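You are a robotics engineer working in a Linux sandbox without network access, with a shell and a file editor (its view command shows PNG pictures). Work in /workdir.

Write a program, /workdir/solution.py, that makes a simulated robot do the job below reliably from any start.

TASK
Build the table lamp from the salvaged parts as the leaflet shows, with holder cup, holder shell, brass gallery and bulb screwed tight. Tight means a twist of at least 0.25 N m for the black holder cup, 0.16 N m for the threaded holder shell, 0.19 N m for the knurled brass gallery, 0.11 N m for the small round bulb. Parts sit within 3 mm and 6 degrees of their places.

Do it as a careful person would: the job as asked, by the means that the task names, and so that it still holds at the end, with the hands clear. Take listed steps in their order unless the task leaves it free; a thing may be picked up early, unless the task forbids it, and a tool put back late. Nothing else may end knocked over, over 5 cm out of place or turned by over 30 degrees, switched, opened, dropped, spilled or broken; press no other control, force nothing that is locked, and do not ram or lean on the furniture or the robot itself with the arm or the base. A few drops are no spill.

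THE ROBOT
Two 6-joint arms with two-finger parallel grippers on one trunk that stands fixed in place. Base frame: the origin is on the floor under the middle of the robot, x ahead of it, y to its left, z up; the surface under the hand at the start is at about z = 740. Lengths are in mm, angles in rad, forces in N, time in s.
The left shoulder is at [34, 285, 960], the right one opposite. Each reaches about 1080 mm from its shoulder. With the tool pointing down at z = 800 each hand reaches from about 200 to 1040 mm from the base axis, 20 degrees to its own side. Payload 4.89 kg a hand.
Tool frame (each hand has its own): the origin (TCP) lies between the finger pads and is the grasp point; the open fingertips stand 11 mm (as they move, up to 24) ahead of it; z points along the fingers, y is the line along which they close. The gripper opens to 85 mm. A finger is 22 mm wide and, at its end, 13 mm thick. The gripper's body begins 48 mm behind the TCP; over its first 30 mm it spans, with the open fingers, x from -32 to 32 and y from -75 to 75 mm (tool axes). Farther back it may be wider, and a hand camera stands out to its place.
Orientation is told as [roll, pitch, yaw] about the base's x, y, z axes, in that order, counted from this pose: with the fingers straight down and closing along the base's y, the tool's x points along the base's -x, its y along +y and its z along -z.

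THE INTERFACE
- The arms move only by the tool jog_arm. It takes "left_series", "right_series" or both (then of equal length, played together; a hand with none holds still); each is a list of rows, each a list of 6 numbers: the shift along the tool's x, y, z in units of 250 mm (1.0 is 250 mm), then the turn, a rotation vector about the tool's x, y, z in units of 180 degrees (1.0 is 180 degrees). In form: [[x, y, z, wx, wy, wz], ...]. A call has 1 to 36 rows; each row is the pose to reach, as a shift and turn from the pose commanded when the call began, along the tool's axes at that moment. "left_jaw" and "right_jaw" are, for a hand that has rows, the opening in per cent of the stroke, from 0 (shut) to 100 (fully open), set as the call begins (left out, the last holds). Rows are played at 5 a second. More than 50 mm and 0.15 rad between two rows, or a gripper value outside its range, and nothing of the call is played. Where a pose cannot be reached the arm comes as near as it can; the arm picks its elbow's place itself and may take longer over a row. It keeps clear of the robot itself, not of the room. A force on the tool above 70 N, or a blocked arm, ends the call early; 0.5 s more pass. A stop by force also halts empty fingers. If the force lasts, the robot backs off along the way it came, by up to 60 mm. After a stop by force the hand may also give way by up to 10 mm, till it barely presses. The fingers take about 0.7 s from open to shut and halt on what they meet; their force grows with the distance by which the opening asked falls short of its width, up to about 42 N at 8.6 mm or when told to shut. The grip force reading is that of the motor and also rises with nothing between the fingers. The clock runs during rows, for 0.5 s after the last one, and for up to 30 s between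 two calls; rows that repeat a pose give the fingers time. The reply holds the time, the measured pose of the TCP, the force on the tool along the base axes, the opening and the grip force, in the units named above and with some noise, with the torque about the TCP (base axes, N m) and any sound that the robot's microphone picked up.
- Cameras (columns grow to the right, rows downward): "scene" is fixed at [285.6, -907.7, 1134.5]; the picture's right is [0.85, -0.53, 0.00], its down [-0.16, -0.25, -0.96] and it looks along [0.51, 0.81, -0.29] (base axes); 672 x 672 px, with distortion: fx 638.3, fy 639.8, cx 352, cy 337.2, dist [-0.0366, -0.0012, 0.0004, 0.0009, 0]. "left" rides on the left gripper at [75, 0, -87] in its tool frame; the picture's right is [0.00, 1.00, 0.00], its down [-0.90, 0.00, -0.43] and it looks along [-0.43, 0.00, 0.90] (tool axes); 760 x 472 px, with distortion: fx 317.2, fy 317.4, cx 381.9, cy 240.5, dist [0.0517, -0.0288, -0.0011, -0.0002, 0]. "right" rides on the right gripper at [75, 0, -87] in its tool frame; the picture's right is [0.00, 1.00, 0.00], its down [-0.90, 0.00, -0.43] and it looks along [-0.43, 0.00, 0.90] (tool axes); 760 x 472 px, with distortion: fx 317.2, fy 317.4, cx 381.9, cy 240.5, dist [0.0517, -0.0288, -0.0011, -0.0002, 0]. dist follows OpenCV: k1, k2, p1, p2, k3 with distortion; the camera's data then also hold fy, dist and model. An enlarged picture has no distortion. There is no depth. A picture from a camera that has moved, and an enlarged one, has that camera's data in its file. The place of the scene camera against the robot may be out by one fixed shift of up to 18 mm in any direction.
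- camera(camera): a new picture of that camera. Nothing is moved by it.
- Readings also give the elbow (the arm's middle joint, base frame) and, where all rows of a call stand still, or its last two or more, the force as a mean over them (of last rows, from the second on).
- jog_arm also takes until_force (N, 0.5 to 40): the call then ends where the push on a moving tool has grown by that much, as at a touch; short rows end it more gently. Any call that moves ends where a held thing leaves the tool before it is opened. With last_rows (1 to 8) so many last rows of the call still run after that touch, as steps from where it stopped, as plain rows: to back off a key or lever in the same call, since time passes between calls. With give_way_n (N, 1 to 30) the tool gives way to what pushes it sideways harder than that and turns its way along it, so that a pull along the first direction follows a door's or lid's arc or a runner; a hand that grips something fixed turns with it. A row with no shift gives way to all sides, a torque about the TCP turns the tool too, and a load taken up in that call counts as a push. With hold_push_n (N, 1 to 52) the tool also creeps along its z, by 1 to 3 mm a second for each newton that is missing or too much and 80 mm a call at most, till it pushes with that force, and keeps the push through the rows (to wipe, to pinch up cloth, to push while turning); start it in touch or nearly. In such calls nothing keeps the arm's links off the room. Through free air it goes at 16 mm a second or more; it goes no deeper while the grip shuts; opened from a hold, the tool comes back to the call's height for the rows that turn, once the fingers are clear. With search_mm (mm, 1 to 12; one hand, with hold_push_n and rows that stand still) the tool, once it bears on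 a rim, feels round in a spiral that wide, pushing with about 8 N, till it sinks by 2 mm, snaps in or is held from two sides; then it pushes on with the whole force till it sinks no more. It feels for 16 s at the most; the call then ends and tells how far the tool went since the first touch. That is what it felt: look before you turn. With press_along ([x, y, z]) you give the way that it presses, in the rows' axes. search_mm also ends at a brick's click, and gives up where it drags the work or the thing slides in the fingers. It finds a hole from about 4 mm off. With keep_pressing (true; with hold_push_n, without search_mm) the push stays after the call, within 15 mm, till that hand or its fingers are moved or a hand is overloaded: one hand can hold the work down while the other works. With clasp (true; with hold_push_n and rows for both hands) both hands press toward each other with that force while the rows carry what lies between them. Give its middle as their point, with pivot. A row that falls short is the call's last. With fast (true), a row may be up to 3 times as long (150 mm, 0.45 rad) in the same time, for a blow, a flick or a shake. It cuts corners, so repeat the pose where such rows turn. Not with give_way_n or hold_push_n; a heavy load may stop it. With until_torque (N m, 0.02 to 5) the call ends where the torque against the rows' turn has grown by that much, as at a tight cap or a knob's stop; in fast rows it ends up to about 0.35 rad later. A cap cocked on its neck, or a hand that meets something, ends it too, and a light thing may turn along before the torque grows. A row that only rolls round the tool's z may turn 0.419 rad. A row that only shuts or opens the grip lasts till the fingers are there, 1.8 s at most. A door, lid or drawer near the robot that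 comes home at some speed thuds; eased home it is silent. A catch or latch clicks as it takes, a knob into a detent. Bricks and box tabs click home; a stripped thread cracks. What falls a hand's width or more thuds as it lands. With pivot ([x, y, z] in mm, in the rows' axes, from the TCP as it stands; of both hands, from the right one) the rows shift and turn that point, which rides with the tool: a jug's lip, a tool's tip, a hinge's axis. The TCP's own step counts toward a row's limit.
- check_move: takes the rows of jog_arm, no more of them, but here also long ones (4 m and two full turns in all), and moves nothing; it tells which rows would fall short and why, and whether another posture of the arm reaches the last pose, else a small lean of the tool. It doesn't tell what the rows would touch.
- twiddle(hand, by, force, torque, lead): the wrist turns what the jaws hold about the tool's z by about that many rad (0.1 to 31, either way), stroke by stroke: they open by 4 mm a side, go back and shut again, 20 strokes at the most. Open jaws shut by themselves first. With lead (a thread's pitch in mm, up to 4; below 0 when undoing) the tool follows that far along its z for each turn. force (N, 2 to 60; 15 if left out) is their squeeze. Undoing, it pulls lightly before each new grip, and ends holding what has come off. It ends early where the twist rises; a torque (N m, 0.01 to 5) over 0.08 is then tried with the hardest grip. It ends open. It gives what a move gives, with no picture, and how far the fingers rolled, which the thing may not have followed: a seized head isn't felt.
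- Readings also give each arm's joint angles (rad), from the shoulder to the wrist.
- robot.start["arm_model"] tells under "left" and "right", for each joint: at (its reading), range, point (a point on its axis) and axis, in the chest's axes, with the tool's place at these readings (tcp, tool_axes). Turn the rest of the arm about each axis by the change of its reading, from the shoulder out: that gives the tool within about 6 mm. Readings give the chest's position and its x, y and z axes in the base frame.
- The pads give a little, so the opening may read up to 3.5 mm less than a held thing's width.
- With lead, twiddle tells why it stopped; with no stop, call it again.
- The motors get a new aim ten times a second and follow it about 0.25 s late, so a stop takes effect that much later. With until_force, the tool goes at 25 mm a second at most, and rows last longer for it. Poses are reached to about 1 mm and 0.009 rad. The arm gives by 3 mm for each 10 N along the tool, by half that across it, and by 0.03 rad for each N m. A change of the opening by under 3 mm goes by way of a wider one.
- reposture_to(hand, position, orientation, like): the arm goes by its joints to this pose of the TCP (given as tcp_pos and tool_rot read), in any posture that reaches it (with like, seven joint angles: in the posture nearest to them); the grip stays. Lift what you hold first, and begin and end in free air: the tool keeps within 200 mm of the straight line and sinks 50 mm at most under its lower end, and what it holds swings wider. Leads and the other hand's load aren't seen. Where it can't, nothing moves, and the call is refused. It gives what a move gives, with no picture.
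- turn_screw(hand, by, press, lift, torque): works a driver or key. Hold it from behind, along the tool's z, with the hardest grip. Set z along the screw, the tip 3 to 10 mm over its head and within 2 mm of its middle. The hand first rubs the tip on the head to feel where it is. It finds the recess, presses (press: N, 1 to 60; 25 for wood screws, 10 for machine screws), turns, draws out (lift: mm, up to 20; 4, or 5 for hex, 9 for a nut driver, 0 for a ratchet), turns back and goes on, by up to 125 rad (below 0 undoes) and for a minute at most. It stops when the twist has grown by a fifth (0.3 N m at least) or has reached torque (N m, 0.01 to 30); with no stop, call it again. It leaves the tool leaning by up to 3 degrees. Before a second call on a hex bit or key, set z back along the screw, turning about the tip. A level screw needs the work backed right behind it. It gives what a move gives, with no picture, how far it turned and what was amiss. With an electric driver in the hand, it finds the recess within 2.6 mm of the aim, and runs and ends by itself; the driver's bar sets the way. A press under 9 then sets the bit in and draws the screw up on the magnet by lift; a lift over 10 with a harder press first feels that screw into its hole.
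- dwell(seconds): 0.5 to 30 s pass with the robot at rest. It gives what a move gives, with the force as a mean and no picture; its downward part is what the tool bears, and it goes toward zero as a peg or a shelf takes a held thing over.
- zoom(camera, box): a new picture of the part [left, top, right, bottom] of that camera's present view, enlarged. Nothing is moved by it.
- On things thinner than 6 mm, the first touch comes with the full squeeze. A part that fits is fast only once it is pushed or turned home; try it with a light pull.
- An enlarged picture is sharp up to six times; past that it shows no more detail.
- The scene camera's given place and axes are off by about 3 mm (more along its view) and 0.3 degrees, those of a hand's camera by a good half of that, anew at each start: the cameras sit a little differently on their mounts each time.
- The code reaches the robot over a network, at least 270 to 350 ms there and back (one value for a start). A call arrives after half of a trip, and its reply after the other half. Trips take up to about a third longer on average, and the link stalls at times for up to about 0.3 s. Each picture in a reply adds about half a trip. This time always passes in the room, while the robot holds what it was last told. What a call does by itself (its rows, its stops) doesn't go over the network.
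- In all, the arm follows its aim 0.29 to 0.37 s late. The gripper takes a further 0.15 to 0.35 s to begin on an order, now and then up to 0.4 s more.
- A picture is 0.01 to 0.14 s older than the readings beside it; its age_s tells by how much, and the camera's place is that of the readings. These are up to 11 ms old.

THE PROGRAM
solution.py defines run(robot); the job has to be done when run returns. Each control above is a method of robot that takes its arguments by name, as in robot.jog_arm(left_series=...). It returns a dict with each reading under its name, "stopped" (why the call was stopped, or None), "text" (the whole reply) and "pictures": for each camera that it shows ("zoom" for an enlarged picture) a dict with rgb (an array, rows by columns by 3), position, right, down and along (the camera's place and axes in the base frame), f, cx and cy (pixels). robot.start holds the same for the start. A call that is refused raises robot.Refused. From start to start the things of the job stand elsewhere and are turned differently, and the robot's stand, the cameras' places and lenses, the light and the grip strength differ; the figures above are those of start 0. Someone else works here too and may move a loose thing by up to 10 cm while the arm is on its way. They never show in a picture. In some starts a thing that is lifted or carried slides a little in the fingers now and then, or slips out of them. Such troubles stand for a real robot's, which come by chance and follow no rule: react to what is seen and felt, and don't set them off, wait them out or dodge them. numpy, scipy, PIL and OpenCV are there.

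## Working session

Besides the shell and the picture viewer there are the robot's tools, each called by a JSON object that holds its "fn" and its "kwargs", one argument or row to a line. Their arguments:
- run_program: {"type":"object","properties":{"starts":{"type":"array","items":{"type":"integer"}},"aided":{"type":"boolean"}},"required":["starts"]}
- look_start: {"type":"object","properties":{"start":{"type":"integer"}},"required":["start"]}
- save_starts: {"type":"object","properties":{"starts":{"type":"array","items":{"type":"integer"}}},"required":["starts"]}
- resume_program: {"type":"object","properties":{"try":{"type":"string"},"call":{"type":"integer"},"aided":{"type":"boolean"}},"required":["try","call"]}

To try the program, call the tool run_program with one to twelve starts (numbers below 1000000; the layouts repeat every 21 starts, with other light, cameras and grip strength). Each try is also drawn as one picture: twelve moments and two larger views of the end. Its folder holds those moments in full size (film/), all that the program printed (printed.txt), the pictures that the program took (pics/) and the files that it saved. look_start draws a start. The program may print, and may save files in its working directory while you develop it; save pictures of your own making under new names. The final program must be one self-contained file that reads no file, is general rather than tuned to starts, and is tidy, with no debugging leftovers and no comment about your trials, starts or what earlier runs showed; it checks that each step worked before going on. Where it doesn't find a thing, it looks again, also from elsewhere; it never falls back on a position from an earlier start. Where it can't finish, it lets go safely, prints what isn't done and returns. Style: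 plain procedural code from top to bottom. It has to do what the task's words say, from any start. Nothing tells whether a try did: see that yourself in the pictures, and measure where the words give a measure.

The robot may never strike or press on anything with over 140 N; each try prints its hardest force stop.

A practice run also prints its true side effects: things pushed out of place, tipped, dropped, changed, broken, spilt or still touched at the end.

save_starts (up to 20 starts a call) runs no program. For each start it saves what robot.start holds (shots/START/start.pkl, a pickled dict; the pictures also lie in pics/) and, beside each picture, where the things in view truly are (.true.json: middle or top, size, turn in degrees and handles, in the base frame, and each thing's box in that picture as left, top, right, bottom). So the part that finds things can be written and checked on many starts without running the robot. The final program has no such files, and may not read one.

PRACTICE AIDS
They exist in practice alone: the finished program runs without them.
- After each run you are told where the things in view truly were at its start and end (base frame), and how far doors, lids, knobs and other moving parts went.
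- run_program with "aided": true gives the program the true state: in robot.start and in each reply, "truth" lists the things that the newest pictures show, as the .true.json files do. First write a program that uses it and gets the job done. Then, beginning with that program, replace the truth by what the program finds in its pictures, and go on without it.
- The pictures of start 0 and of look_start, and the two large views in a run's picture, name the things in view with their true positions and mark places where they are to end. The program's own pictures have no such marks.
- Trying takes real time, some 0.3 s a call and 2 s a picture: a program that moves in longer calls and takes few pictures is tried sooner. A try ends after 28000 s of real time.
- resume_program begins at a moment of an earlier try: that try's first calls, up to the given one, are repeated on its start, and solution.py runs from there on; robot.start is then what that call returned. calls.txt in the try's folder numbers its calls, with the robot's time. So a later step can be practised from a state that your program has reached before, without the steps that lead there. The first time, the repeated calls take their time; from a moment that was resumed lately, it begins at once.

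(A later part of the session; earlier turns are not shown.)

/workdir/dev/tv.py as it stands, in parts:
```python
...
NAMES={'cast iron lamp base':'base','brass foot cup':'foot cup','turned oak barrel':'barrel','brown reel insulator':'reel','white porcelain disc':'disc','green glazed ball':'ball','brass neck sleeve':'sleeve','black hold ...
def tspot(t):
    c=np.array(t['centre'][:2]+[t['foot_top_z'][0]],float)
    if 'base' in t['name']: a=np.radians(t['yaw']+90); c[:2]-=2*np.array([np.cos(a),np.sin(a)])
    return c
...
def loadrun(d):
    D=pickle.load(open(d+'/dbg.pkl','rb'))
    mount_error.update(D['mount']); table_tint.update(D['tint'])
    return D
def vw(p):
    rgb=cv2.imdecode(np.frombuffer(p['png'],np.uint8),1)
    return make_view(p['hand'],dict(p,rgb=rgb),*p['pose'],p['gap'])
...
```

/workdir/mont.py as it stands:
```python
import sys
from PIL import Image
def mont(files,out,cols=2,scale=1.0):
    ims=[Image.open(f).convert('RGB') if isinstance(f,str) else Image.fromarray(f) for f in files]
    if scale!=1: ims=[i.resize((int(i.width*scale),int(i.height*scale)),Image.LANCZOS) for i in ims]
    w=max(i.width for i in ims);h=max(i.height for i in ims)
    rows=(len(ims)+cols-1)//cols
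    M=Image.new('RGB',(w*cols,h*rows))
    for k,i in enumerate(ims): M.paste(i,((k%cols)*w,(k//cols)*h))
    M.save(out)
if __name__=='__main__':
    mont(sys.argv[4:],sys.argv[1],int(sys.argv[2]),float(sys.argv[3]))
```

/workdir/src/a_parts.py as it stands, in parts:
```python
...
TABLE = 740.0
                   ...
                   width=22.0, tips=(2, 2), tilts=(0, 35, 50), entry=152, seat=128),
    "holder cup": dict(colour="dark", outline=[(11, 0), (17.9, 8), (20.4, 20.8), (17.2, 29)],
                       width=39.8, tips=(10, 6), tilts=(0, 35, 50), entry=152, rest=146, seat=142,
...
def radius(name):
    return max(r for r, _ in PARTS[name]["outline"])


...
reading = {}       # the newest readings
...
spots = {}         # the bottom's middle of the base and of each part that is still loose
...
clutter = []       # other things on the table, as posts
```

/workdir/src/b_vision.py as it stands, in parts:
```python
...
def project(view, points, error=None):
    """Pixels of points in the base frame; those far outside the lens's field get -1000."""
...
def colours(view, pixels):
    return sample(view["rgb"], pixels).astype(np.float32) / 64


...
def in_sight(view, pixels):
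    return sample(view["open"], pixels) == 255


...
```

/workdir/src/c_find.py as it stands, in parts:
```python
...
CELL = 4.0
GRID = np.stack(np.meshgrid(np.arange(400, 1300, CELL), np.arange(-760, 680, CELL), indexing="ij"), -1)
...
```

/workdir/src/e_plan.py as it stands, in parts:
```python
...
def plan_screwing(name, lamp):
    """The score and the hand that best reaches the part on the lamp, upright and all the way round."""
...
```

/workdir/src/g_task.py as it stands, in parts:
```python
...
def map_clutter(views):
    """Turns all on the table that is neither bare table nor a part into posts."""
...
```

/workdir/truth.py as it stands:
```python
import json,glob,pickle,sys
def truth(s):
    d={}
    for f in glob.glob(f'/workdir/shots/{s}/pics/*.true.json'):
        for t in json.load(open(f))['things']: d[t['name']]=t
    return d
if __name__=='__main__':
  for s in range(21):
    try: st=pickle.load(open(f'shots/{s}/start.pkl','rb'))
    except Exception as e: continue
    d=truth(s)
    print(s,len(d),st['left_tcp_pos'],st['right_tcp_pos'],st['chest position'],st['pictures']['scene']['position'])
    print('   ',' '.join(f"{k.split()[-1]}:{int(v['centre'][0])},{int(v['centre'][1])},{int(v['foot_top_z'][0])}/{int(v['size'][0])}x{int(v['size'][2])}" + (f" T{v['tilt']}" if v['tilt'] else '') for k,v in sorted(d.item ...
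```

```bash
cd /workdir/dev && sed -i 's/(17.9, 8), (20.4, 20.8)/(17.9, 6.8), (20.4, 20.8)/' ../src/a_parts.py && cat > ana3.py <<'E'
# screwing summary
import sys,re,numpy as np,collections
num=lambda s:np.array(s.split(),float)
D=collections.defaultdict(list)
for d in sys.argv[1:]:
    L=open(d+'/log.txt').read().split('\n'); s=d.split('start')[1]; cur=None
    for l in L:
        r=re.search(r'> screw_tight \((.*?)\)',l)
        if r: cur=r[1]; tot=0; out=[]
        if '< screw_tight' in l: D[cur].append('%s: %.2f %s'%(s,tot/360,' '.join(out))); cur=None
        r=re.search(r'#\d+ [lr] (\d+) (.*?)\[(.*?)\] F \[(.*?)\] Tz (\S+) gap (\S+) (.*)',l)
        if r:
            pose=num(r[3])
            if cur and 'until_torq' in r[2]:
                tot+=prev[3]-pose[3]
                if 'amount' in r[7] or int(r[1])>14: out.append('[%s %+.2f>%+.2f %d°]'%('slow' if int(r[1])>14 else 'fast',tz,float(r[5]),prev[3]-pose[3]))
            prev=pose; tz=float(r[5])
for k,v in D.items(): print(k); print('\n'.join('  '+x for x in v))
E
python3 ana3.py ../runs/01[23]_*; grep -n "T disc" ../runs/013_start10/log.txt | head -3; grep -h "crack\|thud\|click" ../runs/01[23]_*/log.txt | head
```

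```text
holder cup
  0: 4.10 [fast -0.01>-0.15 184°] [slow +0.03>-0.28 19°]
  3: 4.14 [fast +0.02>-0.22 208°] [slow +0.02>-0.34 12°]
  1: 4.08 [fast -0.01>-0.20 185°] [slow +0.03>-0.34 13°]
  10: 4.08 [fast +0.03>-0.20 185°] [slow +0.02>-0.15 10°]
  12: 4.07 [fast +0.02>-0.25 185°] [slow -0.02>-0.35 8°]
  13: 4.10 [fast +0.00>-0.20 186°] [slow +0.03>-0.29 17°]
  2: 4.09 [fast +0.00>-0.20 186°] [slow +0.01>-0.34 15°]
  4: 4.12 [fast -0.03>-0.22 191°] [slow +0.03>-0.32 22°]
  6: 4.08 [fast -0.03>-0.19 186°] [slow +0.00>-0.33 10°]
  9: 4.13 [fast +0.00>-0.11 188°] [slow -0.02>-0.32 29°]
shell
  0: 3.00 [fast -0.01>-0.21 119°] [slow +0.01>-0.27 5°]
  3: 3.03 [fast -0.01>-0.18 118°] [slow +0.02>-0.22 16°]
  1: 3.02 [fast +0.00>-0.09 118°] [slow -0.01>-0.24 13°]
  13: 3.00 [fast +0.02>-0.19 120°] [slow -0.02>-0.27 6°]
  2: 3.00 [fast -0.01>-0.16 118°] [slow -0.02>-0.25 8°]
  4: 3.00 [fast +0.00>-0.23 121°] [slow -0.02>-0.28 6°]
  6: 3.01 [fast +0.05>-0.15 120°] [slow +0.03>-0.25 11°]
gallery
  0: 2.50 [fast -0.02>-0.24 255°] [slow +0.01>-0.32 7°]
  3: 2.53 [fast +0.00>-0.06 260°] [slow -0.01>-0.22 14°]
  1: 2.50 [fast +0.00>-0.17 255°] [slow +0.00>-0.33 10°]
  13: 2.52 [fast +0.01>-0.16 260°] [slow -0.05>-0.30 11°]
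  2: 2.51 [fast +0.01>-0.15 256°] [slow +0.00>-0.28 12°]
  4: 2.54 [fast -0.01>-0.13 265°] [slow +0.04>-0.30 14°]
  6: 2.52 [fast +0.02>-0.13 258°] [slow +0.01>-0.30 12°]
bulb
  0: 2.02 [fast +0.04>-0.09 79°] [slow +0.00>-0.21 12°]
  3: 2.00 [fast +0.02>-0.18 76°] [slow +0.01>-0.19 6°]
  1: 2.02 [fast +0.03>-0.13 78°] [slow +0.02>-0.19 12°]
  13: 2.02 [fast -0.01>-0.05 79°] [slow -0.01>-0.17 12°]
  2: 2.02 [fast -0.02>-0.05 78°] [slow +0.02>-0.20 12°]
  4: 2.01 [fast +0.03>-0.17 79°] [slow +0.04>-0.21 9°]
  6: 2.03 [fast -0.01>-0.03 81°] [slow +0.00>-0.18 13°]
246: 240.6         T disc [ 814. -243.  740.] tilt 0 yaw -53.0  inhand [ 30.4 -32.9  47.2]
293: 285.4         T disc [ 813. -244.  837.] tilt 0 yaw -52.0  inhand [-7.4 -0.2 18.7]
296: 289.8          T disc [768. 142. 913.] tilt 0 yaw -52.0  inhand [-7.2  0.1 18. ]
```

```bash
cd /workdir/runs && sed -n 228,250p 013_start10/log.txt | cut -c1-170; grep -n "T disc" 013_start6/log.txt | head -3;  for s in 8 9 11 12 13; do grep -c . 013_start$s/log.txt; done; grep -B3 -A3 "915.3" 013_start13/log.txt | cut -c1-170 | head -20; grep -B6 " 574.5 " 013_start12/log.txt | cut -c1-170 | head -12;  grep -B6 " 514.5 " 013_start9/log.txt | cut -c1-170 | head -12
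```

```text
 228.3  < put_on True
 228.3  > plan_transfer (disc, [823.9  45.8 740. ]) 
 228.3  < plan_transfer (30.99, right, [ 804.6 -303.7  766.7 -130.    35. ])
 228.3  > grasp (right, disc, [ 804.6 -303.7  766.7 -130.    35. ]) 
 228.3   > travel (right, [ 804.6 -303.7  864.7 -130.    35. ]) {jaws 57.30}
 234.6        #96 r 13 right_jaw=67.41 [ 804.  -302.7  866.3 -130.2   35.2] F [0.4 0.2 0.3] Tz -0.03 gap 57.8  
 234.6   < travel None
 234.6       #97 camera right pic 22
 234.6   > recheck ({..}, (disc)) 
 234.6        fit disc [ 807.2 -300.7  740. ] moved [0.1 0.  0. ] share 1.00 ERR [0.2 0.3 0. ]
 234.6   < recheck True
 237.0       #98 r 4  [ 804.9 -303.   787.1 -129.7   35.1] F [-0.4  0.1 -0.5] Tz -0.01 gap 57.8  
 237.0       #99 zoom right pic 23
 237.0   > recheck ({..}, (disc)) 
 237.0        fit disc [ 807.4 -300.3  740. ] moved [0.2 0.4 0. ] share 1.00 ERR [0.4 0.7 0. ]
 237.0   < recheck True
 238.8       #100 r 1  [ 804.4 -303.7  789.1 -130.1   34.7] F [-0.4  0.1  0.5] Tz -0.02 gap 57.8  
 240.6       #101 r 1 until_force=8 [ 805.8 -303.9  768.3 -130.1   34.8] F [ 0.4 -0.2 -0.2] Tz 0.02 gap 57.8  
 240.6         T disc [ 814. -243.  740.] tilt 0 yaw -53.0  inhand [ 30.4 -32.9  47.2]
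 241.9       #102 r 1  [ 805.  -303.1  767.2 -130.1   35.3] F [-1.  -1.3 -0.2] Tz 0.0 gap 57.8  
 243.8       #103 r 1 right_jaw=0.0 [ 805.  -303.2  767.2 -130.1   35.3] F [-0.1  0.3  0.2] Tz 0.01 gap 0.0  
 245.8       #104 r 1 right_jaw=67.41 [ 805.  -303.1  767.2 -130.1   35.3] F [-0.2 -0.1 -0.6] Tz 0.0 gap 57.0  
 247.4       #105 r 3  [ 803.1 -303.   864.1 -129.7   34.9] F [-0.3  0.4  0.4] Tz 0.0 gap 57.0  
251: 259.3         T disc [ 676. -131.  740.] tilt 0 yaw 13.0 
253: 259.3         T disc [ 677. -127.  740.] tilt 0 yaw 13.0 
290: 288.5         T disc [ 677. -128.  838.] tilt 0 yaw 13.0  inhand [ 0.1  0.3 16.6]
469
777
476
845
1194
 422.8       #199 r 1 right_jaw=0.0 [690.4 -70.1 918.1 178.3  -0.4] F [-0.4  0.5  0.2] Tz -0.01 gap 40.8  
 427.1       #200 r 14 hold_push_n=5 until_torqu=0.24 [ 690.1  -70.   917.3 -139.7   -0.1] F [-1.1 -0.2  6.5] Tz 0.04 gap 40.8  
 429.2       #201 r 1 right_jaw=65.65 [ 690.   -70.   917.3 -139.8    0. ] F [-0.4  0.1  0.4] Tz 0.03 gap 55.7  
 433.0       #202 r 14  [689.7 -69.5 915.3 178.4  -0.3] F [-0.2 -0.1 -0.5] Tz 0.0 gap 55.7  
 433.0       #203 zoom right pic 40
 433.0   > recheck ({..}, (base)) 
 433.0        fit base [690.7 -70.1 740. ] moved [ 0. -0.  0.] share 0.74 ERR [ 0.7 -0.1  0. ]
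--
 911.3       #459 r 3  [ 738.  -229.4  872.9  169.8   -0.1] F [-0.1  0.2 -1.2] Tz 0.03 gap 57.6  
 911.3         T shade [ 737. -229.  799.] tilt 0 yaw -24.0  inhand [-1.  -0.2 33.9]
 911.3   > travel (right, [ 691.8  -68.  1086.8  170.     0. ]) {load shade}
 915.3        #460 r 13  [ 692.1  -66.6 1087.1  170.3    0.3] F [ 0.3  0.6 -1.5] Tz -0.02 gap 57.4  
 915.3          T shade [ 691.  -66. 1008.] tilt 0 yaw -21.0  inhand [-1.4 -0.3 39.1]
 915.3   < travel None
 915.3       #461 zoom right pic 75
 915.3   > recheck ({..}, (base)) 
 915.3        fit base [691.2 -67.8 740. ] moved [0.2 0.1 0. ] share 0.69 ERR [1.2 0.1 0. ]
 915.3   < recheck True
 915.3   > measure_hold (right, shade, [-0.9 -0.  73.8]) 
 915.3        #462 zoom right pic 76
 567.3       #257 r 1 right_jaw=0.0 [799.1 225.8 779.8 180.1  35.2] F [ 0.1 -0.1 -0.2] Tz -0.02 gap 40.0  
 567.3  < grasp [-19.4  -0.   35. ]
 567.3  > put_on (right, shell, [-19.4  -0.   35. ]) 
 569.4       #258 r 5  [799.1 226.9 863.5 180.1  35.2] F [ 0.4 -0.6 -0.1] Tz 0.01 gap 40.0  
 569.4         T shell [804. 227. 824.] tilt 1 yaw -17.0  inhand [-7.8 -0.2 19.6]
 569.4   > travel (right, [ 636.4 -226.2  977.8  170.    35. ]) {load shell}
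 574.5        #259 r 17  [ 634.2 -226.8  975.4  169.7   35.2] F [ 1.  -0.6 -0.9] Tz -0.01 gap 39.6  
 574.5          T shell [ 639. -227.  931.] tilt 1 yaw -26.0  inhand [-10.2  -0.6  22.7]
 574.5   < travel None
 574.5       #260 zoom right pic 50
 574.5   > recheck ({..}, (base)) 
 574.5        fit base [ 748.6 -246.2  740. ] moved [-0.2 -0.2  0. ] share 0.79 ERR [ 0.6 -0.4  0. ]
 508.2       #234 l 1 until_force=8 [565.4  -6.9 782.2   0.   -0.2] F [0.1 0.3 0.4] Tz -0.01 gap 47.7  
 509.4       #235 l 1  [563.4  -6.1 780.4   0.    0. ] F [ 0.3 -0.4  0.3] Tz -0.01 gap 47.7  
 510.7       #236 l 1  [564.9  -6.  780.2   0.    0. ] F [ 0.2 -0.3  1.3] Tz 0.01 gap 47.7  
 512.4       #237 l 1 left_jaw=0.0 [564.8  -6.  780.2  -0.    0.1] F [ 0.2 -0.3  0.4] Tz -0.01 gap 29.8  
 512.4  < grasp [ 0.3 -0.  40.2]
 512.4  > put_on (left, insert, [ 0.3 -0.  40.2]) 
 514.5       #238 l 5  [565.3  -5.6 863.8   0.    0. ] F [ 0.3  0.2 -0.8] Tz -0.01 gap 29.2  
 514.5         T insert [565.  -6. 820.] tilt 0 yaw -33.0  inhand [ 0.3 -0.2 30.8]
 514.5   > travel (left, [694.9 157.  971.2   0.    0. ]) {load insert}
```

```bash
cd /workdir/dev && cat t6.py; cat > t14.py <<'E'
from tv import *
reading.update(left_tcp_pos=[480,480,1100],right_tcp_pos=[480,-480,1100],left_tool_rot=[0,0,0],right_tool_rot=[0,0,0])
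for s in range(21):
    T={NAMES.get(k,k):tspot(t) for k,t in truth(s).items()}
    print(s,T['base'][:2].round(),len(T),end=' | ')
print()
spots.clear()
for y in range(-500,1,100):
    print(y,[ (x,[int(plan_screwing(n,np.array([x,y,740.]))[0]>-99) for n in ('holder cup','shell','gallery','bulb')]) for x in range(820,1000,30)])
for s in (5,7,16):
    print(s,{NAMES.get(k,k):tuple(tspot(t)[:2].round().astype(int).tolist()) for k,t in truth(s).items()})
E
python3 t14.py
```

```text
from tv import *
import tv; tv.pose_of=lambda h: np.zeros(5)

for s in range(21):
    T={NAMES[k]:tspot(t) for k,t in truth(s).items() if k in NAMES}; spots.clear(); spots.update(T); built.clear(); line=''; t=time.time()
    for n in list(PARTS)[1:]:
        sc,h,g=plan_transfer(n,spots['base'])
        line+=f' {n[:4]}:'+(f'{h[0]}{g[4]:.0f}/{sc:.0f}' if sc>-99 else 'XXX')
        if 'torque' in PARTS[n]:
            sc,h=plan_screwing(n,spots['base']); line+=f'({h[0]}{sc:.0f})'
        del spots[n]; built.append(n)
    print(s,T['base'][:2].round(),line,'%.1f'%(time.time()-t))
0 [821. -72.] 13 | 1 [ 840. -111.] 15 | 2 [ 838. -152.] 13 | 3 [ 716. -187.] 14 | 4 [731. -28.] 13 | 5 [854.  55.] 14 | 6 [727. -25.] 14 | 7 [854.  96.] 13 | 8 [761. -32.] 13 | 9 [695. 157.] 13 | 10 [823.  45.] 13 | 11 [795. -37.] 14 | 12 [ 748. -246.] 14 | 13 [690. -70.] 14 | 14 [757. -24.] 13 | 15 [723. -15.] 13 | 16 [882. -99.] 13 | 17 [ 765. -180.] 14 | 18 [ 793. -143.] 13 | 19 [696. -47.] 14 | 20 [ 702. -140.] 14 | 
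-500 [(820, [1, 1, 1, 1]), (850, [1, 1, 1, 1]), (880, [1, 1, 1, 1]), (910, [1, 1, 1, 0]), (940, [1, 0, 0, 0]), (970, [0, 0, 0, 0])]
-400 [(820, [1, 1, 1, 1]), (850, [1, 1, 1, 1]), (880, [1, 1, 1, 1]), (910, [1, 1, 1, 1]), (940, [1, 0, 0, 0]), (970, [0, 0, 0, 0])]
-300 [(820, [1, 1, 1, 1]), (850, [1, 1, 1, 1]), (880, [1, 1, 1, 1]), (910, [1, 1, 1, 0]), (940, [0, 0, 0, 0]), (970, [0, 0, 0, 0])]
-200 [(820, [1, 1, 1, 1]), (850, [1, 1, 1, 1]), (880, [1, 1, 1, 1]), (910, [1, 0, 0, 0]), (940, [0, 0, 0, 0]), (970, [0, 0, 0, 0])]
-100 [(820, [1, 1, 1, 1]), (850, [1, 1, 1, 1]), (880, [1, 0, 0, 0]), (910, [0, 0, 0, 0]), (940, [0, 0, 0, 0]), (970, [0, 0, 0, 0])]
0 [(820, [1, 1, 1, 0]), (850, [0, 0, 0, 0]), (880, [0, 0, 0, 0]), (910, [0, 0, 0, 0]), (940, [0, 0, 0, 0]), (970, [0, 0, 0, 0])]
5 {'base': (854, 55), 'foot cup': (851, 322), 'barrel': (841, -173), 'reel': (634, 414), 'disc': (667, -149), 'ball': (738, 71), 'sleeve': (692, 324), 'insert': (597, -18), 'shade': (709, -308), 'holder cup': (916, -78), 'shell': (675, 146), 'gallery': (818, -93), 'bulb': (693, 253), 'wooden bulb stand': (880, 190)}
7 {'base': (854, 96), 'foot cup': (749, 244), 'barrel': (704, -227), 'reel': (892, 435), 'disc': (1024, 24), 'ball': (1025, -69), 'sleeve': (729, -43), 'insert': (861, -229), 'shade': (928, -85), 'holder cup': (793, -308), 'shell': (735, 363), 'gallery': (790, -177), 'bulb': (927, 258)}
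16 {'base': (882, -99), 'foot cup': (871, 288), 'barrel': (795, -427), 'reel': (746, 68), 'disc': (791, -310), 'ball': (808, 181), 'sleeve': (931, 223), 'insert': (1091, -368), 'shade': (854, -537), 'holder cup': (738, -65), 'shell': (733, 253), 'gallery': (970, -256), 'bulb': (982, 134)}
```

```bash
cd /workdir/dev && cat > t15.py <<'E'
from tv import *
ims=[]
for d in sys.argv[1:]:
    D=loadrun(d); V=[vw(p) for p in D['pics'][:10]]
    spots.clear(); spots.update(D['pics'][10]['spots']); map_clutter(V)
    pts=np.dstack([GRID,np.full(GRID.shape[:2],TABLE)]); L=[np.where(in_sight(v,project(v,pts))[...,None],colours(v,project(v,pts)),np.nan) for v in V]
    im=np.nan_to_num(np.nanmedian(L,0)).astype(np.uint8); im=cv2.resize(im,None,fx=1.8,fy=1.8)
    px=lambda p:(int((p[1]-GRID[0,0,1])/CELL*1.8),int((p[0]-GRID[0,0,0])/CELL*1.8))
    for c in clutter: cv2.circle(im,px(c),3,(255,int(min(255,c[3]-TABLE)*0),int(min(255,c[3]-TABLE))),-1)
    for n,s in spots.items(): cv2.circle(im,px(s),int(radius(n)*.45),(0,255,0),1)
    cs,_=cv2.findContours(cv2.resize((table_room>40).astype(np.uint8),None,fx=1.8,fy=1.8),cv2.RETR_LIST,cv2.CHAIN_APPROX_NONE); cv2.drawContours(im,cs,-1,(0,255,255),1)
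    ims.append(im[::-1,::-1].copy()); print(len(clutter))
mont(ims,'../pics/clutter.png',2)
E
python3 -W ignore t15.py ../runs/013_start{1,6,9,12}
```

```text
479
369
423
379
```

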